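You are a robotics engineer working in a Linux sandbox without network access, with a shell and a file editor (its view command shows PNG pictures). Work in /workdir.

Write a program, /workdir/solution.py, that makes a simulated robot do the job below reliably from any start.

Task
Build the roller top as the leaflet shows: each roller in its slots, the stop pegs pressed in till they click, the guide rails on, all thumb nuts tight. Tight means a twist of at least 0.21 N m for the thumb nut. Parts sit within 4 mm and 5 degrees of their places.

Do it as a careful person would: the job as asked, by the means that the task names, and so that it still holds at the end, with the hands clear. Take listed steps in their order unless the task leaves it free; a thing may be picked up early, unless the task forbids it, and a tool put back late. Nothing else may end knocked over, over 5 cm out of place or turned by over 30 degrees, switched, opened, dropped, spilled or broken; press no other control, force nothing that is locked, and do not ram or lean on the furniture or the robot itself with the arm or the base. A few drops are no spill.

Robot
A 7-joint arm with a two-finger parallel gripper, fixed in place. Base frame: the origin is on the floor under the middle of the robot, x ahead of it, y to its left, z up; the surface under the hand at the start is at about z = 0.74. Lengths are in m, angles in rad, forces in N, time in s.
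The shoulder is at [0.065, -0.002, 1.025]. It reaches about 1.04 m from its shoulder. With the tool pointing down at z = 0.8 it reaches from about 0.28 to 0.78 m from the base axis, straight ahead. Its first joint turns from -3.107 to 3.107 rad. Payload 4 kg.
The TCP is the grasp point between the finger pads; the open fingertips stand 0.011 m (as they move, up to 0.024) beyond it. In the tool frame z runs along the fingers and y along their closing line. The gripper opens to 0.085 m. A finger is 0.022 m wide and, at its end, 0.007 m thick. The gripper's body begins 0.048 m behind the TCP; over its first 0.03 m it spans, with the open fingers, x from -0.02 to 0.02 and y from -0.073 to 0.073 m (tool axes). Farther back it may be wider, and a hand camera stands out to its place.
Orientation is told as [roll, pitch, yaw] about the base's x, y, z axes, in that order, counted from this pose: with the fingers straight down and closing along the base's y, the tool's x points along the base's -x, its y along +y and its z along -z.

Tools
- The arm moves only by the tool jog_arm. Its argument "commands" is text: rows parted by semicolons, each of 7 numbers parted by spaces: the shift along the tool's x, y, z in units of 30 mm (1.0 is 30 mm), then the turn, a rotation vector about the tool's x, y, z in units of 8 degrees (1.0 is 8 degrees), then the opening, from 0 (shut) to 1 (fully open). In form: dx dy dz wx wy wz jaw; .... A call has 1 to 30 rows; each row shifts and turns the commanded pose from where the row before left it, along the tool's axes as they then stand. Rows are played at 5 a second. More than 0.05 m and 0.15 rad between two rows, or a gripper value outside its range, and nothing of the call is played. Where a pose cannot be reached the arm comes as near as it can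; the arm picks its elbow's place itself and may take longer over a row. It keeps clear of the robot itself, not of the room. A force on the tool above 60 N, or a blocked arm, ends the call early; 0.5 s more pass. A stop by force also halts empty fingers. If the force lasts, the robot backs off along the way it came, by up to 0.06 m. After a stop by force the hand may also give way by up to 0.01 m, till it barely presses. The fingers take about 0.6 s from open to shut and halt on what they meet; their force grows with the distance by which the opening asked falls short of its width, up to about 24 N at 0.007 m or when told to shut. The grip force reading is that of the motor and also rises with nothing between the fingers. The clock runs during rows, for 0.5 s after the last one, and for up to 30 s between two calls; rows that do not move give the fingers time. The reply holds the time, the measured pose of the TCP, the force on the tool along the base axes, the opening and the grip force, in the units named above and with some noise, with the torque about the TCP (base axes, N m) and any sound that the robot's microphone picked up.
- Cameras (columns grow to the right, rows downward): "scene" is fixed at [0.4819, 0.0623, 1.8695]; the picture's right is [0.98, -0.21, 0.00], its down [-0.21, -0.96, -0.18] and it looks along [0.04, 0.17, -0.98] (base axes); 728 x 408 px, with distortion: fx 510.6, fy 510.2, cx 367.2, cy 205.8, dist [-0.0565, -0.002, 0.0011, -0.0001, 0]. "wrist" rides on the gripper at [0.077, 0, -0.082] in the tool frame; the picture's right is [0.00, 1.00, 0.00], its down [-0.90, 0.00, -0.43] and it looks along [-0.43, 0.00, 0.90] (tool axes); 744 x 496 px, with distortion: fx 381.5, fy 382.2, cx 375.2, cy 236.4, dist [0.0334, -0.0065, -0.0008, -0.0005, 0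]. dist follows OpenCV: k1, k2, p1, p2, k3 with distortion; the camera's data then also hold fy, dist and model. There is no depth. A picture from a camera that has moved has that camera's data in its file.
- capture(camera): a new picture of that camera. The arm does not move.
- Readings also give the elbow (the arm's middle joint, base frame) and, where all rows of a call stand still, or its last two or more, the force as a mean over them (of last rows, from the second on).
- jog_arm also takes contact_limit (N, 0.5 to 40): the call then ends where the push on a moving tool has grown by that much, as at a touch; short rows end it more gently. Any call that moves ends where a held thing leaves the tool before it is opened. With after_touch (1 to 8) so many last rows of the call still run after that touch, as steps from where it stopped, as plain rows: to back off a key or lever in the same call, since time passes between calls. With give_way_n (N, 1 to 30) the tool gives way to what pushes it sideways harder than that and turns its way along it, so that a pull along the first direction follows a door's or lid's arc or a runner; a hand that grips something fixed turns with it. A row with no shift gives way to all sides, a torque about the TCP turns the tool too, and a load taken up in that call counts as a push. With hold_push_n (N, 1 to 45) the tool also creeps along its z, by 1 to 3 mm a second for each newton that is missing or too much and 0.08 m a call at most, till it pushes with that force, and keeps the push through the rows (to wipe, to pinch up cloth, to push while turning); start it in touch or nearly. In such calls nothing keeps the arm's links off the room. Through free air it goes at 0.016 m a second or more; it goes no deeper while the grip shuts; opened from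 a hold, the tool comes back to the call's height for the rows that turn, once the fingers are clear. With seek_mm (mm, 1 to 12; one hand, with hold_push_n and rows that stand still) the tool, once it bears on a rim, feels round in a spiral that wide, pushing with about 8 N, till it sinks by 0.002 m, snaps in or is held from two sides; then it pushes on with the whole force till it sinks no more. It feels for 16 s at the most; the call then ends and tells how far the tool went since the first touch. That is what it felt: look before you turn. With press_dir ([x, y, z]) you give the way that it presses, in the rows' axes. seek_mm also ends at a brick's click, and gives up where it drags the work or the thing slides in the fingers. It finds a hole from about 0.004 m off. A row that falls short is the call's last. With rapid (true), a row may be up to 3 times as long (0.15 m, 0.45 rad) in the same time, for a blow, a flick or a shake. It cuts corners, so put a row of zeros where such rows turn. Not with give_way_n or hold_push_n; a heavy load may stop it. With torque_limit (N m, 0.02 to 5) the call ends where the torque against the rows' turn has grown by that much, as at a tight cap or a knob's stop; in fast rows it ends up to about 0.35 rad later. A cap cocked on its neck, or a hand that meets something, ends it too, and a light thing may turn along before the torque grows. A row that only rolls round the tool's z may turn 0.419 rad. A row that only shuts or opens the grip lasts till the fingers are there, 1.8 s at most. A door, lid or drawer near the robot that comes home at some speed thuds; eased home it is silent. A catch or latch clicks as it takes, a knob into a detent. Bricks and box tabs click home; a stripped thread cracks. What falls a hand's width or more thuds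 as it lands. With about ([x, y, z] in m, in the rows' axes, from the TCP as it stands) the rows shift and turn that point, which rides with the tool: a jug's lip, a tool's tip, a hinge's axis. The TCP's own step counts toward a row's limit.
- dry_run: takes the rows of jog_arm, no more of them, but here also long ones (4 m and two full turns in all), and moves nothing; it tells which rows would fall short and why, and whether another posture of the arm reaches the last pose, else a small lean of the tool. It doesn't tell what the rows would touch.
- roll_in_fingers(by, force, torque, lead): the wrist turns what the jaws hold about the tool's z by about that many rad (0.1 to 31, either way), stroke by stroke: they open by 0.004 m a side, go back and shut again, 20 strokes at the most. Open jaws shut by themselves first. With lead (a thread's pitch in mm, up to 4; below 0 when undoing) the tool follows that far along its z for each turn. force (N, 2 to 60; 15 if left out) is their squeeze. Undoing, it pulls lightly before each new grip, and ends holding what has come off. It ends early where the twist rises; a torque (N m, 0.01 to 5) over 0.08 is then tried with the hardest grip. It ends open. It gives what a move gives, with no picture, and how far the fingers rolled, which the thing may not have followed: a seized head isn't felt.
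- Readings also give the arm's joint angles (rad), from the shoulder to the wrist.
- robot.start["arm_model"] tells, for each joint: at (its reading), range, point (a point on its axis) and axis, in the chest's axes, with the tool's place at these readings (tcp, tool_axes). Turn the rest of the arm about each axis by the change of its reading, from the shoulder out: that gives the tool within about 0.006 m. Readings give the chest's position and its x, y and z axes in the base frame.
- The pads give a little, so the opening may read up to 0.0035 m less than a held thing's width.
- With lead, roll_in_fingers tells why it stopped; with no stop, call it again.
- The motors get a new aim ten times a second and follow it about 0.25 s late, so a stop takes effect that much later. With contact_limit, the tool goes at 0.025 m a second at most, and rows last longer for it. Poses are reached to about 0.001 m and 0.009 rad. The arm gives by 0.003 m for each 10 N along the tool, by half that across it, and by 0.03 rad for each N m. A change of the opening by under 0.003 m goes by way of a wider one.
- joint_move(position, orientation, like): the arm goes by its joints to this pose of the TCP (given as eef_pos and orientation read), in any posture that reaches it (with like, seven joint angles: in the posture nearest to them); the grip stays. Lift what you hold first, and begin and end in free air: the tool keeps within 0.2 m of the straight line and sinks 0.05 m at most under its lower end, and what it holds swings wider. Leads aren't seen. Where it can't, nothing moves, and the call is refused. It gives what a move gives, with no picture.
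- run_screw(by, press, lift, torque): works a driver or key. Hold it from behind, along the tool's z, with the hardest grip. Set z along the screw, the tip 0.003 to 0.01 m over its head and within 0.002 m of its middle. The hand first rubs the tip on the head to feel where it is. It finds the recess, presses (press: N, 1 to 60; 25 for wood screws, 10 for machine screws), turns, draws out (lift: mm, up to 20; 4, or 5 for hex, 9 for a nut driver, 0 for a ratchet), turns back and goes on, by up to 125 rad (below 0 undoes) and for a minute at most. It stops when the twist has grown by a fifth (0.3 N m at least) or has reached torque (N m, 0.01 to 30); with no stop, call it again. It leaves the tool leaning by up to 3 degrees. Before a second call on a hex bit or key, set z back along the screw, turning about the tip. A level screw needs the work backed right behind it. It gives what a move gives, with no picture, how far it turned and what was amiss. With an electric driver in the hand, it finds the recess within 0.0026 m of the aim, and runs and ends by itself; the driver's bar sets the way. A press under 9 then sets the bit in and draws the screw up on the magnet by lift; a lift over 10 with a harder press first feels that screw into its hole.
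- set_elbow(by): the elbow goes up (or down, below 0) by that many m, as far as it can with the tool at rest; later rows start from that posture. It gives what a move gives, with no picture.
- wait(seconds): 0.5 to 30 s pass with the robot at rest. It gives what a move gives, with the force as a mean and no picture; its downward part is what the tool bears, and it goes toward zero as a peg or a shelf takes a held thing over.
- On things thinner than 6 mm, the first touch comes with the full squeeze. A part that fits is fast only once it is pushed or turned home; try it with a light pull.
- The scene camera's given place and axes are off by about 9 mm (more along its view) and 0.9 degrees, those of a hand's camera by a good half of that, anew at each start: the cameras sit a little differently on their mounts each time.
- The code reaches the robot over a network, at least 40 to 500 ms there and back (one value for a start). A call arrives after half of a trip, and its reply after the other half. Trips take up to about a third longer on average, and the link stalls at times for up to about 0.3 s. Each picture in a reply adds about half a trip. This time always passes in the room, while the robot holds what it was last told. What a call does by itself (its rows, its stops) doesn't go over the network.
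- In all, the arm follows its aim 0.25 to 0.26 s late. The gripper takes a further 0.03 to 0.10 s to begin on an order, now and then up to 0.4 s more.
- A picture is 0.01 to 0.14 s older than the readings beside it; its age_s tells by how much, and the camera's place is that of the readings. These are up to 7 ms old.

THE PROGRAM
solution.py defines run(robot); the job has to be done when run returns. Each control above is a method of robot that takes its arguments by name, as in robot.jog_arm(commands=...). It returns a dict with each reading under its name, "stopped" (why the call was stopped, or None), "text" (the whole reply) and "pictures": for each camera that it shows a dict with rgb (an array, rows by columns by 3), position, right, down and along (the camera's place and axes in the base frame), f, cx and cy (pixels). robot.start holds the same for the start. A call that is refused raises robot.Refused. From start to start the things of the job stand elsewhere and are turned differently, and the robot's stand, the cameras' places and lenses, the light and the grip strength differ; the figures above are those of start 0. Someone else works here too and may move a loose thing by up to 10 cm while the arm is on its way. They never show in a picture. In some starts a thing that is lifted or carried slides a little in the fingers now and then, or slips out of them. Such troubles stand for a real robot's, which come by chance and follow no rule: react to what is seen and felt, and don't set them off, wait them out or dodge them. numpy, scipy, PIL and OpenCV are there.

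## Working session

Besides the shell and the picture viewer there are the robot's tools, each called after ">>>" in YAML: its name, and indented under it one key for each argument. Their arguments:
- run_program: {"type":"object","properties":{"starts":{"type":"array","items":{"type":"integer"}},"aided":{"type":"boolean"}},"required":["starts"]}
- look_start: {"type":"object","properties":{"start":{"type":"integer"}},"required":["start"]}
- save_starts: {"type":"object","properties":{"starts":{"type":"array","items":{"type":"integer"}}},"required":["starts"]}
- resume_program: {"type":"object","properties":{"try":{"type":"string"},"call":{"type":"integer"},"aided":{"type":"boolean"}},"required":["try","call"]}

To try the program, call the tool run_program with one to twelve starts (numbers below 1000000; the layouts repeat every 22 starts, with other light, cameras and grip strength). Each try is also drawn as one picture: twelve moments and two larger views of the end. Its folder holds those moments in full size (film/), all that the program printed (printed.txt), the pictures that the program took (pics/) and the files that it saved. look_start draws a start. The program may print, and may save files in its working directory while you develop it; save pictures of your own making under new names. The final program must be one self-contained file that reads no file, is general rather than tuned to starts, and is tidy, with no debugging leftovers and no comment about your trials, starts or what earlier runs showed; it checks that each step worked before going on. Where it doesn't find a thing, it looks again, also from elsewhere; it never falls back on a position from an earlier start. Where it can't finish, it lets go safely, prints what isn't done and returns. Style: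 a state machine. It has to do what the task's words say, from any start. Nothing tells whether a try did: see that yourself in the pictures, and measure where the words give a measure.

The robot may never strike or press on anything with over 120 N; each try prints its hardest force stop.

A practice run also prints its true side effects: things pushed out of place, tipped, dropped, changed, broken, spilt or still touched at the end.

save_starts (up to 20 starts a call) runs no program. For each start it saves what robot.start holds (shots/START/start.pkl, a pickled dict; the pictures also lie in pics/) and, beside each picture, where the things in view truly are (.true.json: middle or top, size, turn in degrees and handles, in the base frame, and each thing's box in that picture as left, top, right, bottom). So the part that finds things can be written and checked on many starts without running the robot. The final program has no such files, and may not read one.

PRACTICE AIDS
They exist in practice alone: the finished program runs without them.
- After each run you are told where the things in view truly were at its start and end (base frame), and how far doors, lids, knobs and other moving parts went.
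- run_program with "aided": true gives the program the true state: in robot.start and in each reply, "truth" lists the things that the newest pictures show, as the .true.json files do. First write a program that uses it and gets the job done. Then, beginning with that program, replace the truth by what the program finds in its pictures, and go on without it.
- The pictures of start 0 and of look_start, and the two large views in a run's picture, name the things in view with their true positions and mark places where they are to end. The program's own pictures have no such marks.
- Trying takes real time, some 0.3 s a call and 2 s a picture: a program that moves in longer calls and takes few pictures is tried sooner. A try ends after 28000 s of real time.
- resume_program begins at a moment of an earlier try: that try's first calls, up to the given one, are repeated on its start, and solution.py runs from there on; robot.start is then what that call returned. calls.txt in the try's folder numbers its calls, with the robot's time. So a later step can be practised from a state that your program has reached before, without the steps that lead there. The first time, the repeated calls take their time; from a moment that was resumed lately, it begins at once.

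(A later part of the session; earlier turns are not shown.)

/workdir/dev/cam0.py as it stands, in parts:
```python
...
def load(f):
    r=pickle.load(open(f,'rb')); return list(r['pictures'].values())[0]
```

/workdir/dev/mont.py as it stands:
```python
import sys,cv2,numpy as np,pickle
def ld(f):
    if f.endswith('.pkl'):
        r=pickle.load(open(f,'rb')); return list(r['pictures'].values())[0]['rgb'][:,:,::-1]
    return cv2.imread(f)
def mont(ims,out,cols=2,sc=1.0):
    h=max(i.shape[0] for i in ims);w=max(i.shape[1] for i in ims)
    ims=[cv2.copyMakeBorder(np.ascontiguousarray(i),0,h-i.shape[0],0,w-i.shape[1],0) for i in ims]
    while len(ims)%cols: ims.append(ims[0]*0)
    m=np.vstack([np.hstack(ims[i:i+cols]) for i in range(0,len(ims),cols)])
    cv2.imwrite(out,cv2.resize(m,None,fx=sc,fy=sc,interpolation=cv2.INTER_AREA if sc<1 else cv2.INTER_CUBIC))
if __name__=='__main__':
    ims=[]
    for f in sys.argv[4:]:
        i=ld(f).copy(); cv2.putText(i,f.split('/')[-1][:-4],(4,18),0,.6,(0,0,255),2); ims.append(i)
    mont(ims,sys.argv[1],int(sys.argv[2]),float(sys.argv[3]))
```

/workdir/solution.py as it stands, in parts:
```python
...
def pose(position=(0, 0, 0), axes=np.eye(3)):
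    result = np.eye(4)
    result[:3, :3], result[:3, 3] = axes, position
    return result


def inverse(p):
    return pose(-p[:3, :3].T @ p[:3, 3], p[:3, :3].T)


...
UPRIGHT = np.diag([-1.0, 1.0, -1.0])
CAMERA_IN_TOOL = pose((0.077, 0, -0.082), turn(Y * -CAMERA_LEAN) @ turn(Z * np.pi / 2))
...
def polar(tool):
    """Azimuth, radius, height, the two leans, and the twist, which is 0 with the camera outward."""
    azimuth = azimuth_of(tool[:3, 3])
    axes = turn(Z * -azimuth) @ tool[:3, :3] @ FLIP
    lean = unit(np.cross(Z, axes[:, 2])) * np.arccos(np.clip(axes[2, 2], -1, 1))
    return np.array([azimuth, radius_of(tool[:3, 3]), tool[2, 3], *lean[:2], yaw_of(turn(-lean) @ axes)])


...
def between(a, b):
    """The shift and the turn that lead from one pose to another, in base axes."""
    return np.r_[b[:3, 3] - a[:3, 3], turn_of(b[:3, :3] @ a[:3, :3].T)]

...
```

>>> run_program:
  starts: [44,45,46,47,48,49,50,51,57,60,63,64]
  aided: true

```text
start 44: the program ran to its end; ended at 50 s after 23 calls; force stops 0; side effects: none; picture: runs/010_start44/film.png
truly, at the start (base frame, m): roller frame middle [0.637, 0.32, 0.77], turned -38.0 degrees; plain roller middle [0.317, 0.574, 0.76], turned -45.0 degrees; plain roller middle [0.402, 0.489, 0.76], turned -45.0 degrees; plain roller middle [0.814, 0.149, 0.76], turned -29.0 degrees; brake roller middle [0.444, 0.446, 0.76], turned -45.0 degrees; plain roller middle [0.919, 0.091, 0.76], turned -29.0 degrees; plain roller middle [0.36, 0.531, 0.76], turned -45.0 degrees; brake roller middle [0.867, 0.12, 0.76], turned -29.0 degrees; guide rail middle [0.506, 0.128, 0.748], turned -43.0 degrees; guide rail middle [0.549, 0.169, 0.748], turned -44.0 degrees; thumb nut middle [0.234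, 0.454, 0.748], turned 50.0 degrees; thumb nut middle [0.266, 0.598, 0.748], turned 110.0 degrees; thumb nut middle [0.274, 0.401, 0.748], turned 167.0 degrees; thumb nut middle [0.172, 0.414, 0.748], turned 137.0 degrees; stop peg middle [0.452, 0.107, 0.765], turned 168.0 degrees; stop peg middle [0.78, -0.03, 0.765], turned 2.0 degrees
truly, at the end (base frame, m): roller frame middle [0.637, 0.32, 0.77], turned -38.0 degrees; plain roller middle [0.317, 0.574, 0.76], turned -45.0 degrees; plain roller middle [0.402, 0.489, 0.76], turned -45.0 degrees; plain roller middle [0.814, 0.149, 0.76], turned -29.0 degrees; brake roller middle [0.444, 0.446, 0.76], turned -45.0 degrees; plain roller middle [0.919, 0.091, 0.76], turned -29.0 degrees; plain roller middle [0.36, 0.531, 0.76], turned -45.0 degrees; brake roller middle [0.867, 0.12, 0.76], turned -29.0 degrees; guide rail middle [0.506, 0.128, 0.748], turned -43.0 degrees; guide rail middle [0.549, 0.169, 0.748], turned -44.0 degrees; thumb nut middle [0.234, 0.454, 0.748], turned 50.0 degrees; thumb nut middle [0.266, 0.598, 0.748], turned 110.0 degrees; thumb nut middle [0.274, 0.401, 0.748], turned 167.0 degrees; thumb nut middle [0.172, 0.414, 0.748], turned 137.0 degrees; stop peg middle [0.452, 0.107, 0.765], turned 168.0 degrees; stop peg middle [0.78, -0.03, 0.765], turned 2.0 degrees
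az 0.3062878693370576
[-0.4, -0.11, 0.18, -0.04, 0.38, 0.4, 0.04, -0.29, -0.51, -0.51, -1.05] 49.5

start 45: the program ran to its end; ended at 54 s after 22 calls; force stops 0; side effects: none; picture: runs/010_start45/film.png
truly, at the start (base frame, m): roller frame middle [0.461, -0.448, 0.77], turned -132.0 degrees; plain roller middle [0.77, -0.147, 0.76], turned -133.0 degrees; plain roller middle [0.688, -0.234, 0.76], turned -133.0 degrees; plain roller middle [0.244, -0.595, 0.76], turned -124.0 degrees; brake roller middle [0.647, -0.278, 0.76], turned -133.0 degrees; plain roller middle [0.177, -0.694, 0.76], turned -124.0 degrees; plain roller middle [0.729, -0.191, 0.76], turned -133.0 degrees; brake roller middle [0.21, -0.645, 0.76], turned -124.0 degrees; guide rail middle [0.324, -0.296, 0.748], turned -135.0 degrees; guide rail middle [0.356, -0.345, 0.748], turned -134.0 degrees; thumb nut middle [0.499, -0.176, 0.748], turned 100.0 degrees; thumb nut middle [0.626, -0.07, 0.748], turned -105.0 degrees; thumb nut middle [0.504, -0.053, 0.748], turned -28.0 degrees; thumb nut middle [0.583, -0.17, 0.748], turned 73.0 degrees; stop peg middle [0.147, -0.434, 0.765], turned 43.0 degrees; stop peg middle [0.307, -0.748, 0.765], turned -31.0 degrees
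truly, at the end (base frame, m): roller frame middle [0.461, -0.448, 0.77], turned -132.0 degrees; plain roller middle [0.77, -0.147, 0.76], turned -133.0 degrees; plain roller middle [0.688, -0.234, 0.76], turned -133.0 degrees; plain roller middle [0.244, -0.595, 0.76], turned -124.0 degrees; brake roller middle [0.647, -0.278, 0.76], turned -133.0 degrees; plain roller middle [0.729, -0.191, 0.76], turned -133.0 degrees; brake roller middle [0.21, -0.645, 0.76], turned -124.0 degrees; guide rail middle [0.324, -0.296, 0.748], turned -135.0 degrees; guide rail middle [0.356, -0.345, 0.748], turned -134.0 degrees; thumb nut middle [0.499, -0.176, 0.748], turned 100.0 degrees; thumb nut middle [0.626, -0.07, 0.748], turned -105.0 degrees; thumb nut middle [0.504, -0.053, 0.748], turned -28.0 degrees; thumb nut middle [0.583, -0.17, 0.748], turned 73.0 degrees; stop peg middle [0.147, -0.434, 0.765], turned 43.0 degrees; stop peg middle [0.307, -0.748, 0.765], turned -31.0 degrees; leaflet middle [0.649, -0.655, 0.873], turned -132.0 degrees
az -0.8528631879193508
[-0.31, -0.6, -0.86, -0.15, 0.0, 0.02, -0.36, -0.77, -0.9, -0.98, -0.21] 53.1

start 46: the program ran to its end; ended at 48 s after 22 calls; force stops 0; side effects: none; picture: runs/010_start46/film.png
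truly, at the start (base frame, m): roller frame middle [0.567, 0.22, 0.77], turned -47.0 degrees; plain roller middle [0.264, 0.564, 0.76], turned -43.0 degrees; plain roller middle [0.353, 0.482, 0.76], turned -43.0 degrees; plain roller middle [0.749, 0.099, 0.76], turned -45.0 degrees; brake roller middle [0.397, 0.442, 0.76], turned -43.0 degrees; plain roller middle [0.834, 0.014, 0.76], turned -45.0 degrees; plain roller middle [0.309, 0.523, 0.76], turned -43.0 degrees; brake roller middle [0.792, 0.057, 0.76], turned -45.0 degrees; guide rail middle [0.387, 0.161, 0.748], turned -36.0 degrees; guide rail middle [0.478, 0.153, 0.748], turned -45.0 degrees; thumb nut middle [0.299, 0.349, 0.748], turned 100.0 degrees; thumb nut middle [0.183, 0.428, 0.748], turned 126.0 degrees; thumb nut middle [0.099, 0.372, 0.748], turned 47.0 degrees; thumb nut middle [0.253, 0.38, 0.748], turned 134.0 degrees; stop peg middle [0.757, -0.123, 0.765], turned 140.0 degrees; stop peg middle [0.759, -0.064, 0.765], turned 164.0 degrees
truly, at the end (base frame, m): roller frame middle [0.567, 0.22, 0.77], turned -47.0 degrees; plain roller middle [0.264, 0.564, 0.76], turned -43.0 degrees; plain roller middle [0.353, 0.482, 0.76], turned -43.0 degrees; plain roller middle [0.749, 0.099, 0.76], turned -45.0 degrees; brake roller middle [0.397, 0.442, 0.76], turned -43.0 degrees; plain roller middle [0.834, 0.014, 0.76], turned -45.0 degrees; plain roller middle [0.309, 0.523, 0.76], turned -43.0 degrees; brake roller middle [0.792, 0.057, 0.76], turned -45.0 degrees; guide rail middle [0.387, 0.161, 0.748], turned -36.0 degrees; guide rail middle [0.478, 0.153, 0.748], turned -45.0 degrees; thumb nut middle [0.299, 0.349, 0.748], turned 100.0 degrees; thumb nut middle [0.183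, 0.428, 0.748], turned 126.0 degrees; thumb nut middle [0.099, 0.372, 0.748], turned 47.0 degrees; thumb nut middle [0.253, 0.38, 0.748], turned 134.0 degrees; stop peg middle [0.757, -0.123, 0.765], turned 140.0 degrees; stop peg middle [0.759, -0.064, 0.765], turned 164.0 degrees
az 0.382379034099354
[0.25, 0.55, 0.81, -0.02, 0.9, 0.96, 0.54, 0.15, -0.11, -0.09, -1.5] 47.6

start 47: the program ran to its end; ended at 47 s after 22 calls; force stops 0; side effects: none; picture: runs/010_start47/film.png
truly, at the start (base frame, m): roller frame middle [0.547, 0.298, 0.77], turned -46.0 degrees; plain roller middle [0.245, 0.594, 0.76], turned -26.0 degrees; plain roller middle [0.353, 0.541, 0.76], turned -26.0 degrees; plain roller middle [0.771, 0.139, 0.76], turned -47.0 degrees; brake roller middle [0.407, 0.515, 0.76], turned -26.0 degrees; plain roller middle [0.853, 0.051, 0.76], turned -47.0 degrees; plain roller middle [0.299, 0.567, 0.76], turned -26.0 degrees; brake roller middle [0.812, 0.095, 0.76], turned -47.0 degrees; guide rail middle [0.457, 0.039, 0.748], turned -44.0 degrees; guide rail middle [0.333, 0.274, 0.748], turned 140.0 degrees; thumb nut middle [0.319, 0.37, 0.748], turned -62.0 degrees; thumb nut middle [0.172, 0.487, 0.748], turned -19.0 degrees; thumb nut middle [0.133, 0.435, 0.748], turned -38.0 degrees; thumb nut middle [0.221, 0.461, 0.748], turned -147.0 degrees; stop peg middle [0.464, 0.128, 0.765], turned -44.0 degrees; stop peg middle [0.649, 0.103, 0.765], turned -130.0 degrees
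truly, at the end (base frame, m): roller frame middle [0.547, 0.298, 0.77], turned -46.0 degrees; plain roller middle [0.245, 0.594, 0.76], turned -26.0 degrees; plain roller middle [0.353, 0.541, 0.76], turned -26.0 degrees; plain roller middle [0.771, 0.139, 0.76], turned -47.0 degrees; brake roller middle [0.407, 0.515, 0.76], turned -26.0 degrees; plain roller middle [0.853, 0.051, 0.76], turned -47.0 degrees; plain roller middle [0.299, 0.567, 0.76], turned -26.0 degrees; brake roller middle [0.812, 0.095, 0.76], turned -47.0 degrees; guide rail middle [0.457, 0.039, 0.748], turned -44.0 degrees; guide rail middle [0.333, 0.274, 0.748], turned 140.0 degrees; thumb nut middle [0.319, 0.37, 0.748], turned -62.0 degrees; thumb nut middle [0.172, 0.487, 0.748], turned -19.0 degrees; thumb nut middle [0.133, 0.435, 0.748], turned -38.0 degrees; thumb nut middle [0.221, 0.461, 0.748], turned -147.0 degrees; stop peg middle [0.464, 0.128, 0.765], turned -44.0 degrees; stop peg middle [0.649, 0.103, 0.765], turned -130.0 degrees
az 0.42419440790376745
[0.09, 0.4, 0.68, 0.03, 0.84, 0.88, 0.47, 0.09, -0.16, -0.13, -1.33] 46.5

start 48: the program ran to its end; ended at 54 s after 22 calls; force stops 0; side effects: none; picture: runs/010_start48/film.png
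truly, at the start (base frame, m): roller frame middle [0.531, 0.355, 0.77], turned -54.0 degrees; plain roller middle [0.265, 0.681, 0.76], turned -56.0 degrees; plain roller middle [0.332, 0.582, 0.76], turned -56.0 degrees; plain roller middle [0.706, 0.172, 0.76], turned -65.0 degrees; brake roller middle [0.366, 0.532, 0.76], turned -56.0 degrees; plain roller middle [0.757, 0.064, 0.76], turned -65.0 degrees; plain roller middle [0.299, 0.632, 0.76], turned -56.0 degrees; brake roller middle [0.732, 0.118, 0.76], turned -65.0 degrees; guide rail middle [0.344, 0.216, 0.748], turned -49.0 degrees; guide rail middle [0.361, 0.265, 0.748], turned -45.0 degrees; thumb nut middle [0.133, 0.557, 0.748], turned -82.0 degrees; thumb nut middle [0.188, 0.727, 0.748], turned -100.0 degrees; thumb nut middle [0.276, 0.411, 0.748], turned 164.0 degrees; thumb nut middle [0.097, 0.483, 0.748], turned -77.0 degrees; stop peg middle [0.493, 0.01, 0.765], turned 174.0 degrees; stop peg middle [0.83, -0.029, 0.765], turned -121.0 degrees
truly, at the end (base frame, m): roller frame middle [0.531, 0.355, 0.77], turned -54.0 degrees; plain roller middle [0.265, 0.681, 0.76], turned -56.0 degrees; plain roller middle [0.332, 0.582, 0.76], turned -56.0 degrees; plain roller middle [0.706, 0.172, 0.76], turned -65.0 degrees; brake roller middle [0.366, 0.532, 0.76], turned -56.0 degrees; plain roller middle [0.757, 0.064, 0.76], turned -65.0 degrees; plain roller middle [0.299, 0.632, 0.76], turned -56.0 degrees; brake roller middle [0.732, 0.118, 0.76], turned -65.0 degrees; guide rail middle [0.344, 0.216, 0.748], turned -49.0 degrees; guide rail middle [0.361, 0.265, 0.748], turned -45.0 degrees; thumb nut middle [0.133, 0.557, 0.748], turned -82.0 degrees; thumb nut middle [0.188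, 0.727, 0.748], turned -100.0 degrees; thumb nut middle [0.276, 0.411, 0.748], turned 164.0 degrees; thumb nut middle [0.097, 0.483, 0.748], turned -77.0 degrees; stop peg middle [0.493, 0.01, 0.765], turned 174.0 degrees; leaflet middle [0.725, 0.493, 0.873], turned -44.0 degrees
az 0.7399748839758714
[0.1, -0.21, -0.51, -0.04, 0.37, 0.38, -0.02, -0.41, -0.6, -0.66, -0.09] 53.1

start 49: the program ran to its end; ended at 49 s after 22 calls; force stops 0; side effects: none; picture: runs/010_start49/film.png
truly, at the start (base frame, m): roller frame middle [0.565, 0.25, 0.77], turned -49.0 degrees; plain roller middle [0.223, 0.508, 0.76], turned -31.0 degrees; plain roller middle [0.326, 0.446, 0.76], turned -31.0 degrees; plain roller middle [0.79, 0.087, 0.76], turned -66.0 degrees; brake roller middle [0.378, 0.415, 0.76], turned -31.0 degrees; plain roller middle [0.838, -0.023, 0.76], turned -66.0 degrees; plain roller middle [0.275, 0.477, 0.76], turned -31.0 degrees; brake roller middle [0.814, 0.032, 0.76], turned -66.0 degrees; guide rail middle [0.402, 0.076, 0.748], turned -45.0 degrees; guide rail middle [0.402, 0.118, 0.748], turned -45.0 degrees; thumb nut middle [0.341, 0.276, 0.748], turned -3.0 degrees; thumb nut middle [0.056, 0.471, 0.748], turned 100.0 degrees; thumb nut middle [0.365, 0.054, 0.748], turned -137.0 degrees; thumb nut middle [0.415, 0.204, 0.748], turned -78.0 degrees; stop peg middle [0.779, -0.16, 0.765], turned -168.0 degrees; stop peg middle [0.658, -0.197, 0.765], turned 118.0 degrees
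truly, at the end (base frame, m): roller frame middle [0.565, 0.25, 0.77], turned -49.0 degrees; plain roller middle [0.223, 0.508, 0.76], turned -31.0 degrees; plain roller middle [0.326, 0.446, 0.76], turned -31.0 degrees; plain roller middle [0.79, 0.087, 0.76], turned -66.0 degrees; brake roller middle [0.378, 0.415, 0.76], turned -31.0 degrees; plain roller middle [0.838, -0.023, 0.76], turned -66.0 degrees; plain roller middle [0.275, 0.477, 0.76], turned -31.0 degrees; brake roller middle [0.814, 0.032, 0.76], turned -66.0 degrees; guide rail middle [0.402, 0.076, 0.748], turned -45.0 degrees; guide rail middle [0.402, 0.118, 0.748], turned -45.0 degrees; thumb nut middle [0.341, 0.276, 0.748], turned -3.0 degrees; thumb nut middle [0.056, 0.471, 0.748], turned 100.0 degrees; thumb nut middle [0.365, 0.054, 0.748], turned -137.0 degrees; thumb nut middle [0.415, 0.204, 0.748], turned -78.0 degrees; stop peg middle [0.779, -0.16, 0.765], turned -168.0 degrees; stop peg middle [0.658, -0.197, 0.765], turned 118.0 degrees
az 0.24497866312686542
[0.28, 0.52, 0.84, 0.06, 0.9, 0.94, 0.55, 0.13, -0.09, -0.09, -1.42] 48.7

start 50: the program ran to its end; ended at 48 s after 22 calls; force stops 0; side effects: none; picture: runs/010_start50/film.png
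truly, at the start (base frame, m): roller frame middle [0.58, 0.315, 0.77], turned -38.0 degrees; plain roller middle [0.267, 0.584, 0.76], turned -32.0 degrees; plain roller middle [0.369, 0.52, 0.76], turned -32.0 degrees; plain roller middle [0.736, 0.118, 0.76], turned -34.0 degrees; brake roller middle [0.42, 0.488, 0.76], turned -32.0 degrees; plain roller middle [0.836, 0.051, 0.76], turned -34.0 degrees; plain roller middle [0.318, 0.552, 0.76], turned -32.0 degrees; brake roller middle [0.786, 0.085, 0.76], turned -34.0 degrees; guide rail middle [0.482, 0.037, 0.748], turned -45.0 degrees; guide rail middle [0.465, 0.202, 0.748], turned -42.0 degrees; thumb nut middle [0.202, 0.469, 0.748], turned -21.0 degrees; thumb nut middle [0.209, 0.684, 0.748], turned -138.0 degrees; thumb nut middle [0.092, 0.497, 0.748], turned 155.0 degrees; thumb nut middle [0.352, 0.236, 0.748], turned -137.0 degrees; stop peg middle [0.667, 0.012, 0.765], turned 98.0 degrees; stop peg middle [0.515, 0.078, 0.765], turned 178.0 degrees
truly, at the end (base frame, m): roller frame middle [0.58, 0.315, 0.77], turned -38.0 degrees; plain roller middle [0.267, 0.584, 0.76], turned -32.0 degrees; plain roller middle [0.369, 0.52, 0.76], turned -32.0 degrees; plain roller middle [0.736, 0.118, 0.76], turned -34.0 degrees; brake roller middle [0.42, 0.488, 0.76], turned -32.0 degrees; plain roller middle [0.836, 0.051, 0.76], turned -34.0 degrees; plain roller middle [0.318, 0.552, 0.76], turned -32.0 degrees; brake roller middle [0.786, 0.085, 0.76], turned -34.0 degrees; guide rail middle [0.482, 0.037, 0.748], turned -45.0 degrees; guide rail middle [0.465, 0.202, 0.748], turned -42.0 degrees; thumb nut middle [0.202, 0.469, 0.748], turned -21.0 degrees; thumb nut middle [0.209, 0.684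, 0.748], turned -138.0 degrees; thumb nut middle [0.092, 0.497, 0.748], turned 155.0 degrees; stop peg middle [0.667, 0.012, 0.765], turned 98.0 degrees; stop peg middle [0.515, 0.078, 0.765], turned 178.0 degrees; leaflet middle [0.756, 0.487, 0.873], turned -51.0 degrees
az 0.21672531372474121
[0.19, 0.49, 0.81, 0.08, 0.83, 0.87, 0.49, 0.1, -0.14, -0.11, -1.4] 48.1

start 51: the program ran to its end; ended at 55 s after 22 calls; force stops 0; side effects: none; picture: runs/010_start51/film.png
truly, at the start (base frame, m): roller frame middle [0.481, 0.283, 0.77], turned -47.0 degrees; plain roller middle [0.194, 0.627, 0.76], turned -60.0 degrees; plain roller middle [0.254, 0.523, 0.76], turned -60.0 degrees; plain roller middle [0.67, 0.152, 0.76], turned -46.0 degrees; brake roller middle [0.284, 0.471, 0.76], turned -60.0 degrees; plain roller middle [0.754, 0.066, 0.76], turned -46.0 degrees; plain roller middle [0.224, 0.575, 0.76], turned -60.0 degrees; brake roller middle [0.712, 0.109, 0.76], turned -46.0 degrees; guide rail middle [0.332, 0.166, 0.748], turned 132.0 degrees; guide rail middle [0.37, 0.19, 0.748], turned -45.0 degrees; thumb nut middle [0.074, 0.486, 0.748], turned -78.0 degrees; thumb nut middle [0.193, 0.373, 0.748], turned 87.0 degrees; thumb nut middle [0.112, 0.431, 0.748], turned 47.0 degrees; thumb nut middle [0.197, 0.225, 0.748], turned -26.0 degrees; stop peg middle [0.698, -0.101, 0.765], turned -20.0 degrees; stop peg middle [0.62, 0.043, 0.765], turned 45.0 degrees
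truly, at the end (base frame, m): roller frame middle [0.481, 0.283, 0.77], turned -47.0 degrees; plain roller middle [0.194, 0.627, 0.76], turned -60.0 degrees; plain roller middle [0.254, 0.523, 0.76], turned -60.0 degrees; plain roller middle [0.67, 0.152, 0.76], turned -46.0 degrees; brake roller middle [0.284, 0.471, 0.76], turned -60.0 degrees; plain roller middle [0.754, 0.066, 0.76], turned -46.0 degrees; plain roller middle [0.224, 0.575, 0.76], turned -60.0 degrees; brake roller middle [0.712, 0.109, 0.76], turned -46.0 degrees; guide rail middle [0.332, 0.166, 0.748], turned 132.0 degrees; guide rail middle [0.37, 0.19, 0.748], turned -45.0 degrees; thumb nut middle [0.074, 0.486, 0.748], turned -78.0 degrees; stop peg middle [0.698, -0.101, 0.765], turned -20.0 degrees; stop peg middle [0.62, 0.043, 0.765], turned 45.0 degrees; leaflet middle [0.685, 0.444, 0.873], turned -42.0 degrees; roller rest middle [0.713, 0.108, 0.745], turned -46.0 degrees; peg block middle [0.562, -0.032, 0.751], turned -45.0 degrees
az 0.6135561455119172
[0.25, 0.53, 0.79, -0.13, 0.94, 1.0, 0.59, 0.18, -0.1, -0.06, -1.44] 53.8

start 57: the program ran to its end; ended at 52 s after 22 calls; force stops 0; side effects: none; picture: runs/010_start57/film.png
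truly, at the start (base frame, m): roller frame middle [0.572, 0.401, 0.77], turned -43.0 degrees; plain roller middle [0.272, 0.673, 0.76], turned -47.0 degrees; plain roller middle [0.353, 0.584, 0.76], turned -47.0 degrees; plain roller middle [0.746, 0.226, 0.76], turned -54.0 degrees; brake roller middle [0.394, 0.54, 0.76], turned -47.0 degrees; plain roller middle [0.817, 0.13, 0.76], turned -54.0 degrees; plain roller middle [0.313, 0.629, 0.76], turned -47.0 degrees; brake roller middle [0.782, 0.178, 0.76], turned -54.0 degrees; guide rail middle [0.464, 0.261, 0.748], turned 135.0 degrees; guide rail middle [0.494, 0.312, 0.748], turned -43.0 degrees; thumb nut middle [0.319, 0.804, 0.748], turned -116.0 degrees; thumb nut middle [0.275, 0.756, 0.748], turned 69.0 degrees; thumb nut middle [0.124, 0.561, 0.748], turned -46.0 degrees; thumb nut middle [0.224, 0.449, 0.748], turned 151.0 degrees; stop peg middle [0.534, 0.123, 0.765], turned -21.0 degrees; stop peg middle [0.604, 0.055, 0.765], turned 136.0 degrees
truly, at the end (base frame, m): roller frame middle [0.572, 0.401, 0.77], turned -43.0 degrees; plain roller middle [0.272, 0.673, 0.76], turned -47.0 degrees; plain roller middle [0.353, 0.584, 0.76], turned -47.0 degrees; plain roller middle [0.746, 0.226, 0.76], turned -54.0 degrees; brake roller middle [0.394, 0.54, 0.76], turned -47.0 degrees; plain roller middle [0.817, 0.13, 0.76], turned -54.0 degrees; plain roller middle [0.313, 0.629, 0.76], turned -47.0 degrees; brake roller middle [0.782, 0.178, 0.76], turned -54.0 degrees; guide rail middle [0.464, 0.261, 0.748], turned 135.0 degrees; guide rail middle [0.494, 0.312, 0.748], turned -43.0 degrees; thumb nut middle [0.319, 0.804, 0.748], turned -116.0 degrees; thumb nut middle [0.275,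 0.756, 0.748], turned 69.0 degrees; thumb nut middle [0.124, 0.561, 0.748], turned -46.0 degrees; thumb nut middle [0.224, 0.449, 0.748], turned 151.0 degrees; stop peg middle [0.534, 0.123, 0.765], turned -21.0 degrees; stop peg middle [0.604, 0.055, 0.765], turned 136.0 degrees
az 0.5813801838049001
[0.02, -0.27, -0.55, -0.12, 0.21, 0.23, -0.12, -0.47, -0.65, -0.66, -0.61] 51.6

start 60: the program ran to its end; ended at 53 s after 22 calls; force stops 0; side effects: none; picture: runs/010_start60/film.png
truly, at the start (base frame, m): roller frame middle [0.611, 0.272, 0.77], turned -52.0 degrees; plain roller middle [0.306, 0.584, 0.76], turned -60.0 degrees; plain roller middle [0.366, 0.481, 0.76], turned -60.0 degrees; plain roller middle [0.754, 0.084, 0.76], turned -49.0 degrees; brake roller middle [0.396, 0.429, 0.76], turned -60.0 degrees; plain roller middle [0.832, -0.007, 0.76], turned -49.0 degrees; plain roller middle [0.336, 0.532, 0.76], turned -60.0 degrees; brake roller middle [0.793, 0.039, 0.76], turned -49.0 degrees; guide rail middle [0.437, 0.102, 0.748], turned -48.0 degrees; guide rail middle [0.51, 0.172, 0.748], turned -41.0 degrees; thumb nut middle [0.146, 0.452, 0.748], turned 146.0 degrees; thumb nut middle [0.218, 0.461, 0.748], turned -91.0 degrees; thumb nut middle [0.358, 0.31, 0.748], turned 41.0 degrees; thumb nut middle [0.255, 0.4, 0.748], turned 19.0 degrees; stop peg middle [0.936, -0.024, 0.765], turned 131.0 degrees; stop peg middle [0.784, -0.117, 0.765], turned 168.0 degrees
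truly, at the end (base frame, m): roller frame middle [0.611, 0.272, 0.77], turned -52.0 degrees; plain roller middle [0.306, 0.584, 0.76], turned -60.0 degrees; plain roller middle [0.366, 0.481, 0.76], turned -60.0 degrees; plain roller middle [0.754, 0.084, 0.76], turned -49.0 degrees; brake roller middle [0.396, 0.429, 0.76], turned -60.0 degrees; plain roller middle [0.832, -0.007, 0.76], turned -49.0 degrees; plain roller middle [0.336, 0.532, 0.76], turned -60.0 degrees; brake roller middle [0.793, 0.039, 0.76], turned -49.0 degrees; guide rail middle [0.437, 0.102, 0.748], turned -48.0 degrees; guide rail middle [0.51, 0.172, 0.748], turned -41.0 degrees; thumb nut middle [0.358, 0.31, 0.748], turned 41.0 degrees; stop peg middle [0.936, -0.024, 0.765], turned 131.0 degrees; stop peg middle [0.784, -0.117, 0.765], turned 168.0 degrees; leaflet middle [0.798, 0.435, 0.873], turned -38.0 degrees; roller rest middle [0.794, 0.038, 0.745], turned -49.0 degrees; peg block middle [0.668, -0.067, 0.751], turned -45.0 degrees
az 0.29145679447786815
[0.35, 0.63, 0.92, 0.16, 0.91, 0.96, 0.58, 0.23, 0.0, -0.01, -1.31] 52.6

start 63: the program crashed; ended at 16 s after 6 calls; force stops 0; side effects: none; picture: runs/010_start63/film.png
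truly, at the start (base frame, m): roller frame middle [0.502, 0.4, 0.77], turned 132.0 degrees; plain roller middle [0.176, 0.644, 0.76], turned -45.0 degrees; plain roller middle [0.261, 0.56, 0.76], turned -45.0 degrees; plain roller middle [0.684, 0.206, 0.76], turned -69.0 degrees; brake roller middle [0.303, 0.517, 0.76], turned -45.0 degrees; plain roller middle [0.727, 0.094, 0.76], turned -69.0 degrees; plain roller middle [0.218, 0.602, 0.76], turned -45.0 degrees; brake roller middle [0.705, 0.15, 0.76], turned -69.0 degrees; guide rail middle [0.331, 0.331, 0.748], turned -47.0 degrees; guide rail middle [0.252, 0.235, 0.748], turned 134.0 degrees; thumb nut middle [0.094, 0.564, 0.748], turned -4.0 degrees; thumb nut middle [0.101, 0.467, 0.748], turned 57.0 degrees; thumb nut middle [0.279, 0.304, 0.748], turned -150.0 degrees; thumb nut middle [0.424, 0.154, 0.748], turned 6.0 degrees; stop peg middle [0.496, 0.115, 0.765], turned 123.0 degrees; stop peg middle [0.46, 0.094, 0.765], turned 38.0 degrees
truly, at the end (base frame, m): roller frame middle [0.502, 0.4, 0.77], turned 132.0 degrees; plain roller middle [0.176, 0.644, 0.76], turned -45.0 degrees; plain roller middle [0.261, 0.56, 0.76], turned -45.0 degrees; plain roller middle [0.684, 0.206, 0.76], turned -69.0 degrees; brake roller middle [0.303, 0.517, 0.76], turned -45.0 degrees; plain roller middle [0.727, 0.094, 0.76], turned -69.0 degrees; plain roller middle [0.218, 0.602, 0.76], turned -45.0 degrees; brake roller middle [0.705, 0.15, 0.76], turned -69.0 degrees; guide rail middle [0.331, 0.331, 0.748], turned -47.0 degrees; guide rail middle [0.252, 0.235, 0.748], turned 134.0 degrees; thumb nut middle [0.094, 0.564, 0.748], turned -4.0 degrees; thumb nut middle [0.101, 0.467, 0.748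], turned 57.0 degrees; thumb nut middle [0.279, 0.304, 0.748], turned -150.0 degrees; thumb nut middle [0.424, 0.154, 0.748], turned 6.0 degrees; stop peg middle [0.496, 0.115, 0.765], turned 123.0 degrees; stop peg middle [0.46, 0.094, 0.765], turned 38.0 degrees
az 0.8894981015070473
Traceback (most recent call last):
  File "solution.py", line 696, in run
    arm.travel(viewpoint(around(az + d, 0.56, TABLE_Z), 0.5, az + d), 1.0)
    ~~~~~~~~~~^^^^^^^^^^^^^^^^^^^^^^^^^^^^^^^^^^^^^^^^^^^^^^^^^^^^^^^^^^^^
  File "solution.py", line 652, in travel
    self.move(*route, goal, jaw=jaw, rest=rest)
    ~~~~~~~~~^^^^^^^^^^^^^^^^^^^^^^^^^^^^^^^^^^
  File "solution.py", line 640, in move
    raise Trouble("the arm did not get there")
<run_path>.Trouble: the arm did not get there

start 64: the program ran to its end; ended at 48 s after 23 calls; force stops 0; side effects: none; picture: runs/010_start64/film.png
truly, at the start (base frame, m): roller frame middle [0.548, 0.352, 0.77], turned -50.0 degrees; plain roller middle [0.272, 0.679, 0.76], turned -44.0 degrees; plain roller middle [0.359, 0.595, 0.76], turned -44.0 degrees; plain roller middle [0.701, 0.185, 0.76], turned -52.0 degrees; brake roller middle [0.402, 0.554, 0.76], turned -44.0 degrees; plain roller middle [0.775, 0.09, 0.76], turned -52.0 degrees; plain roller middle [0.315, 0.637, 0.76], turned -44.0 degrees; brake roller middle [0.738, 0.138, 0.76], turned -52.0 degrees; guide rail middle [0.436, 0.185, 0.748], turned -39.0 degrees; guide rail middle [0.458, 0.256, 0.748], turned -47.0 degrees; thumb nut middle [0.168, 0.383, 0.748], turned -66.0 degrees; thumb nut middle [0.291, 0.399, 0.748], turned -12.0 degrees; thumb nut middle [0.123, 0.49, 0.748], turned 53.0 degrees; thumb nut middle [0.303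, 0.492, 0.748], turned 163.0 degrees; stop peg middle [0.867, 0.21, 0.765], turned -87.0 degrees; stop peg middle [0.72, -0.029, 0.765], turned 59.0 degrees
truly, at the end (base frame, m): roller frame middle [0.548, 0.352, 0.77], turned -50.0 degrees; plain roller middle [0.272, 0.679, 0.76], turned -44.0 degrees; plain roller middle [0.359, 0.595, 0.76], turned -44.0 degrees; plain roller middle [0.701, 0.185, 0.76], turned -52.0 degrees; brake roller middle [0.402, 0.554, 0.76], turned -44.0 degrees; plain roller middle [0.775, 0.09, 0.76], turned -52.0 degrees; plain roller middle [0.315, 0.637, 0.76], turned -44.0 degrees; brake roller middle [0.738, 0.138, 0.76], turned -52.0 degrees; guide rail middle [0.436, 0.185, 0.748], turned -39.0 degrees; guide rail middle [0.458, 0.256, 0.748], turned -47.0 degrees; thumb nut middle [0.168, 0.383, 0.748], turned -66.0 degrees; thumb nut middle [0.291, 0.399, 0.748], turned -12.0 degrees; thumb nut middle [0.123, 0.49, 0.748], turned 53.0 degrees; thumb nut middle [0.303, 0.492, 0.748], turned 163.0 degrees; stop peg middle [0.867, 0.21, 0.765], turned -87.0 degrees; stop peg middle [0.72, -0.029, 0.765], turned 59.0 degrees
az 0.48689923181126965
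[0.08, -0.22, -0.5, -0.05, 0.27, 0.28, -0.11, -0.51, -0.68, -0.73, -0.39] 47.8
```

```bash
cd /workdir; ls runs; du -sh runs; df -h . | tail -1
```

```text
003_start7
004_start19
006_start7
007_start7
008_start7
009_start0
009_start22
010_start44
010_start45
010_start46
010_start47
010_start48
010_start49
010_start50
010_start51
010_start57
010_start60
010_start63
010_start64
431M	runs
/dev/vda        252G  2.0G   80G   3% /
```

```bash
cd /workdir; cut -c1-260 runs/010_start63/calls.txt; ls runs/010_start63 runs/010_start63/pics; python3 - <<'E'
import pickle,numpy as np,sys
sys.path.insert(0,'/workdir')
from solution import *
np.set_printoptions(precision=3,suppress=True,linewidth=200)
for s in (46,57):
    o=pickle.load(open(f'runs/010_start{s}/views.pkl','rb'))
    for k,v in o.items():
        l=v['last'];p=v['pictures']['wrist']
        T=pose(l['eef_pos'],Rotation.from_euler('xyz',l['orientation']).as_matrix()@UPRIGHT)
        g=pose(p['position'],np.array([p['right'],p['down'],p['along']]).T)
        print(k,l['joint angles'],l['elbow'],polar(T)[[0,5]],between(CAMERA_IN_TOOL,inverse(T)@g)*1e3,l["joints allow a turn about the tool's z of"])
E
```

```text
1 7.0 s jog_arm
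2 8.5 s jog_arm
3 8.8 s capture
4 13.2 s jog_arm
5 13.6 s capture
6 15.4 s jog_arm
runs/010_start63:
calls.txt
film
film.png
pics
printed.txt
solution.py

runs/010_start63/pics:
000_scene.json
000_scene.png
000_wrist.json
000_wrist.png
004_wrist.json
004_wrist.png
007_wrist.json
007_wrist.png
s0 [1.236, 0.187, 0.25, 1.471, -0.075, 1.045, 0.061] [0.093, 0.0719, 1.4373] [ 1.042 -0.003] [ 0.574 -0.487  0.042  0.021  0.306  1.97 ] [3.316, -3.142]
s1 [0.815, 0.197, 0.546, 1.478, -0.159, 1.051, 0.133] [0.1222, 0.0581, 1.4336] [0.385 0.   ] [ 0.419 -0.793  0.042  0.701 -0.609  2.279] [3.84, -2.967]
s2 [0.342, 0.222, 0.806, 1.484, -0.253, 1.072, 0.215] [0.1552, 0.0266, 1.432] [-0.277  0.002] [-0.201 -0.441  0.189 -0.603 -1.212  1.039] [3.84, -2.967]
c0 [0.387, 0.351, -0.019, 2.194, -0.583, -0.005, 0.59] [0.1966, 0.0503, 1.4201] [0.409 0.001] [ 0.294 -0.625  0.068 -0.694 -1.104  1.639] [6.109, -6.109]
c1 [0.82, 0.92, 0.897, 1.391, -0.599, 1.018, -0.691] [0.2943, 0.2432, 1.2794] [ 0.269 -1.058] [-0.295 -0.352 -0.47  -1.521 -0.819  2.152] [2.618, -4.712]
c2 [1.258, 0.874, 0.965, 1.56, -0.59, 1.011, -0.995] [0.1683, 0.3061, 1.2884] [ 0.612 -1.405] [-0.21  -0.52  -0.362 -1.959 -0.471  0.378] [2.443, -5.236]
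c3 [0.895, 0.763, 0.543, 1.484, -0.433, 1.018, 0.161] [0.2462, 0.2261, 1.3279] [ 0.586 -0.179] [ 0.347 -0.485 -0.055  0.892 -0.484  2.088] [3.665, -4.014]
c4 [0.199, 0.831, 0.15, 1.267, -0.36, 1.066, 1.689] [0.3672, 0.0541, 1.3084] [0.229 1.379] [ 0.595 -0.013 -0.143  1.799  0.479  1.455] [5.236, -2.269]
c5 [0.159, 0.67, -0.112, 1.789, -0.679, 0.696, 1.902] [0.3189, 0.0357, 1.3554] [0.524 1.09 ] [ 0.544 -0.066  0.333 -0.268  0.799  1.881] [5.411, -2.618]
c6 [0.337, 0.735, -0.091, 1.276, -0.009, 1.204, 2.402] [0.3291, 0.0886, 1.3373] [0.425 2.378] [0.318 0.622 0.211 0.581 0.965 0.933] [6.109, -1.222]
l [-0.801, 1.058, -1.497, 2.283, -0.831, -0.595, 1.737] [0.3052, -0.2684, 1.238] [0.391 0.363] [ 0.972 -0.49   0.486 -1.141 -2.035  1.833] [5.585, -3.491]
s0 [-0.066, 0.187, 0.017, 1.468, -0.005, 1.038, 0.005] [0.1379, -0.0148, 1.4378] [-0.08  -0.001] [-0.068 -0.811 -0.408 -1.351  0.763 -0.427] [3.142, -3.142]
s1 [0.363, 0.202, -0.274, 1.457, 0.084, 1.045, -0.066] [0.1408, 0.023, 1.4375] [ 0.581 -0.002] [-0.08  -0.346 -0.16  -0.187  0.797  0.244] [3.142, -3.84]
s2 [0.812, 0.23, -0.552, 1.452, 0.18, 1.052, -0.14] [0.1282, 0.0623, 1.4354] [ 1.241 -0.001] [ 0.554 -0.64  -0.335 -0.437 -0.55  -0.71 ] [2.967, -3.84]
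c0 [0.579, 0.515, -0.117, 1.88, 0.349, 0.164, -0.323] [0.2362, 0.1082, 1.3894] [0.665 0.003] [ 0.298 -0.446 -0.201 -0.346  0.556 -0.457] [4.189, -4.189]
c1 [0.702, 0.965, 0.209, 0.981, 0.005, 1.117, -1.124] [0.3287, 0.2188, 1.2628] [ 0.534 -1.068] [-0.913  0.081  0.006 -0.449  1.676 -0.66 ] [2.269, -4.538]
c2 [1.031, 0.944, 0.234, 1.03, 0.012, 1.154, -1.435] [0.2409, 0.2919, 1.271] [ 0.838 -1.372] [-0.86  -0.141 -0.561 -0.479  0.953 -0.416] [1.92, -4.887]
c3 [0.77, 0.986, -0.124, 0.909, 0.112, 1.251, -0.213] [0.3133, 0.2372, 1.255] [ 0.818 -0.156] [-0.213 -0.462 -0.303 -0.112  0.708  0.101] [3.142, -3.665]
c4 [0.248, 1.072, -0.469, 0.827, 0.223, 1.258, 1.321] [0.4181, 0.0841, 1.2264] [0.498 1.367] [ 0.462 -0.321  0.096  0.121 -1.225 -0.3  ] [4.712, -1.92]
c5 [0.208, 0.969, -0.648, 1.326, 0.056, 0.808, 1.26] [0.4003, 0.0613, 1.2656] [0.765 1.103] [ 0.95  -0.189  0.299  0.491 -1.429 -0.103] [5.061, -2.443]
c6 [0.457, 1.073, -0.661, 0.71, 0.492, 1.541, 2.192] [0.3946, 0.1557, 1.2308] [0.677 2.382] [0.556 0.488 0.032 1.065 0.218 0.594] [5.585, -0.873]
l [0.093, 0.592, -0.614, 2.077, -0.035, -0.41, 0.415] [0.2932, 0.0157, 1.3751] [0.656 0.169] [ 0.415 -0.944 -0.066 -0.731 -0.158 -0.309] [5.934, -5.236]
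```

View /workdir/runs/010_start63/film.png

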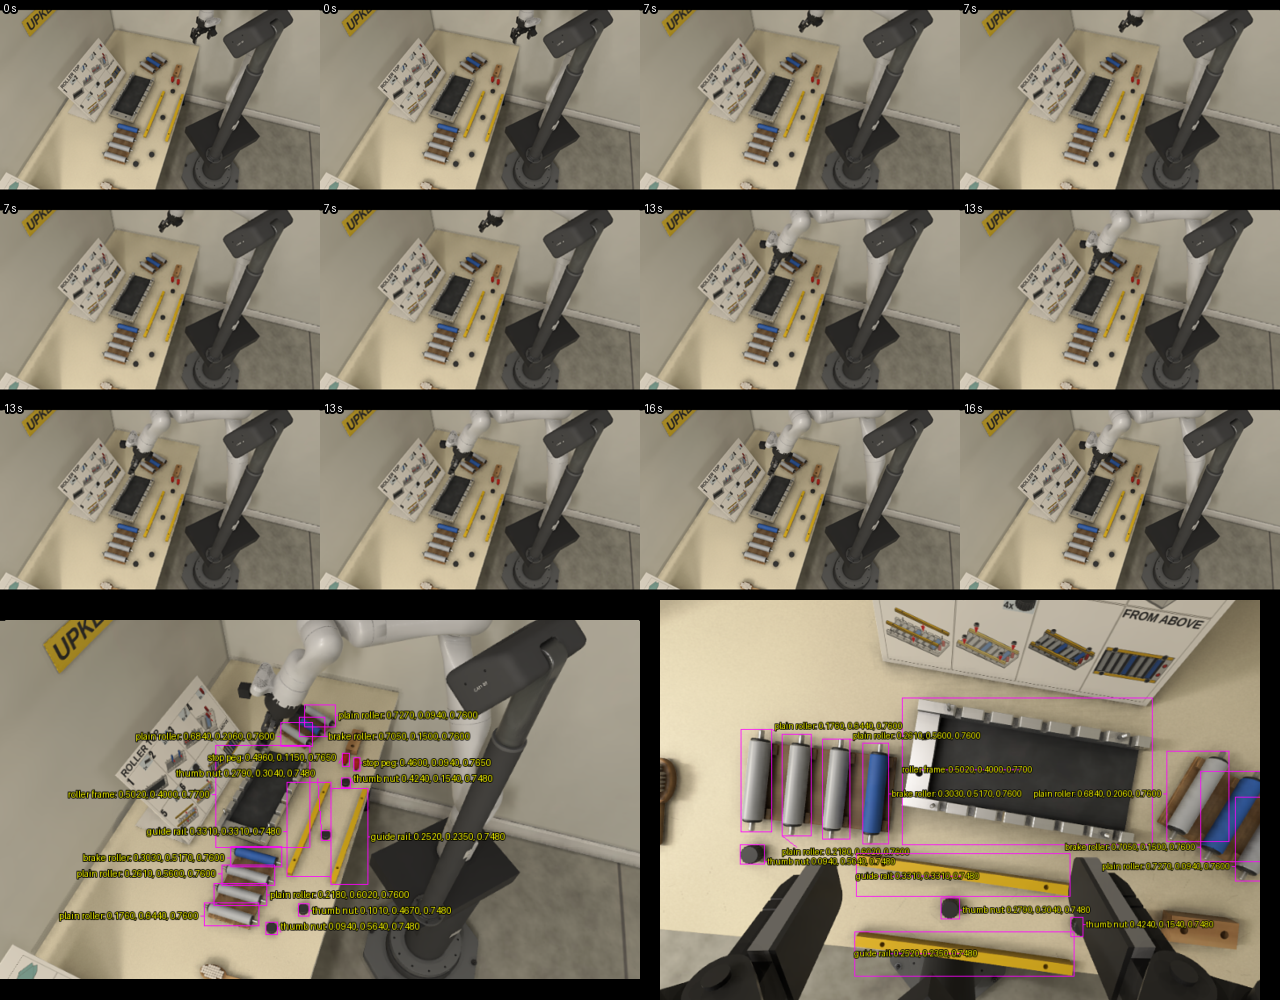

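```bash
cd /workdir; sed -i 's/raise Trouble("the arm did not get there")/raise Trouble("the arm did not get there" + self.reply["text"])/' solution.py; python3 - <<'E'
import pickle,sys
sys.path.insert(0,'dev')
from mont import mont
S=[44,45,46,47,48,49,50,51,57,60,64]
ims=[pickle.load(open(f'runs/010_start{s}/views.pkl','rb'))['l']['pictures']['wrist']['rgb'][:330,:,::-1] for s in S]
mont(ims,'dev/v/leaf.png',3,0.85)
E
```

```text
(no output)
```

>>> run_program:
  starts: [63]
  aided: true

```text
start 63: the program crashed; ended at 15 s after 6 calls; force stops 0; side effects: none; picture: runs/011_start63/film.png
truly, at the start (base frame, m): roller frame middle [0.502, 0.4, 0.77], turned 132.0 degrees; plain roller middle [0.176, 0.644, 0.76], turned -45.0 degrees; plain roller middle [0.261, 0.56, 0.76], turned -45.0 degrees; plain roller middle [0.684, 0.206, 0.76], turned -69.0 degrees; brake roller middle [0.303, 0.517, 0.76], turned -45.0 degrees; plain roller middle [0.727, 0.094, 0.76], turned -69.0 degrees; plain roller middle [0.218, 0.602, 0.76], turned -45.0 degrees; brake roller middle [0.705, 0.15, 0.76], turned -69.0 degrees; guide rail middle [0.331, 0.331, 0.748], turned -47.0 degrees; guide rail middle [0.252, 0.235, 0.748], turned 134.0 degrees; thumb nut middle [0.094, 0.564, 0.748], turned -4.0 degrees; thumb nut middle [0.101, 0.467, 0.748], turned 57.0 degrees; thumb nut middle [0.279, 0.304, 0.748], turned -150.0 degrees; thumb nut middle [0.424, 0.154, 0.748], turned 6.0 degrees; stop peg middle [0.496, 0.115, 0.765], turned 123.0 degrees; stop peg middle [0.46, 0.094, 0.765], turned 38.0 degrees
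truly, at the end (base frame, m): roller frame middle [0.502, 0.4, 0.77], turned 132.0 degrees; plain roller middle [0.176, 0.644, 0.76], turned -45.0 degrees; plain roller middle [0.261, 0.56, 0.76], turned -45.0 degrees; plain roller middle [0.684, 0.206, 0.76], turned -69.0 degrees; brake roller middle [0.303, 0.517, 0.76], turned -45.0 degrees; plain roller middle [0.727, 0.094, 0.76], turned -69.0 degrees; plain roller middle [0.218, 0.602, 0.76], turned -45.0 degrees; brake roller middle [0.705, 0.15, 0.76], turned -69.0 degrees; guide rail middle [0.331, 0.331, 0.748], turned -47.0 degrees; guide rail middle [0.252, 0.235, 0.748], turned 134.0 degrees; thumb nut middle [0.094, 0.564, 0.748], turned -4.0 degrees; thumb nut middle [0.101, 0.467, 0.748], turned 57.0 degrees; thumb nut middle [0.279, 0.304, 0.748], turned -150.0 degrees; thumb nut middle [0.424, 0.154, 0.748], turned 6.0 degrees; stop peg middle [0.496, 0.115, 0.765], turned 123.0 degrees; stop peg middle [0.46, 0.094, 0.765], turned 38.0 degrees
az 0.8894981015070473
Traceback (most recent call last):
  File "solution.py", line 696, in run
    arm.travel(viewpoint(around(az + d, 0.56, TABLE_Z), 0.5, az + d), 1.0)
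    ~~~~~~~~~~^^^^^^^^^^^^^^^^^^^^^^^^^^^^^^^^^^^^^^^^^^^^^^^^^^^^^^^^^^^^
  File "solution.py", line 652, in travel
    self.move(*route, goal, jaw=jaw, rest=rest)
    ~~~~~~~~~^^^^^^^^^^^^^^^^^^^^^^^^^^^^^^^^^^
  File "solution.py", line 640, in move
    raise Trouble("the arm did not get there" + self.reply["text"])
<run_path>.Trouble: the arm did not get theretime_s: 15.2
eef_pos: [0.3883, 0.4112, 1.132]
orientation: [-0.004, 0.445, -2.245]
ft_force: [0.3, -0.4, -0.3]
wrist_torque: [0.05, -0.01, 0.02]
opening: 0.0853
grasp_force: 0.1
joint angles: [3.061, -0.503, 1.635, 1.492, 0.719, 1.218, -0.534]
elbow: [0.2554, -0.0056, 1.3959]
out of reach, approached as far as the arm can: row 2 (row 2: joint 1 at its end (1 is at the shoulder); short by 0.027 m and 0.052 rad)
joints allow a turn about the tool's z of: [2.618, -3.665]
chest position: [-0.0001, -0.0002, 1.0248]
chest axes: [[1.0, 0.0, 0.0], [0.0, 1.0, 0.0], [0.0, 0.0, 1.0]]
```

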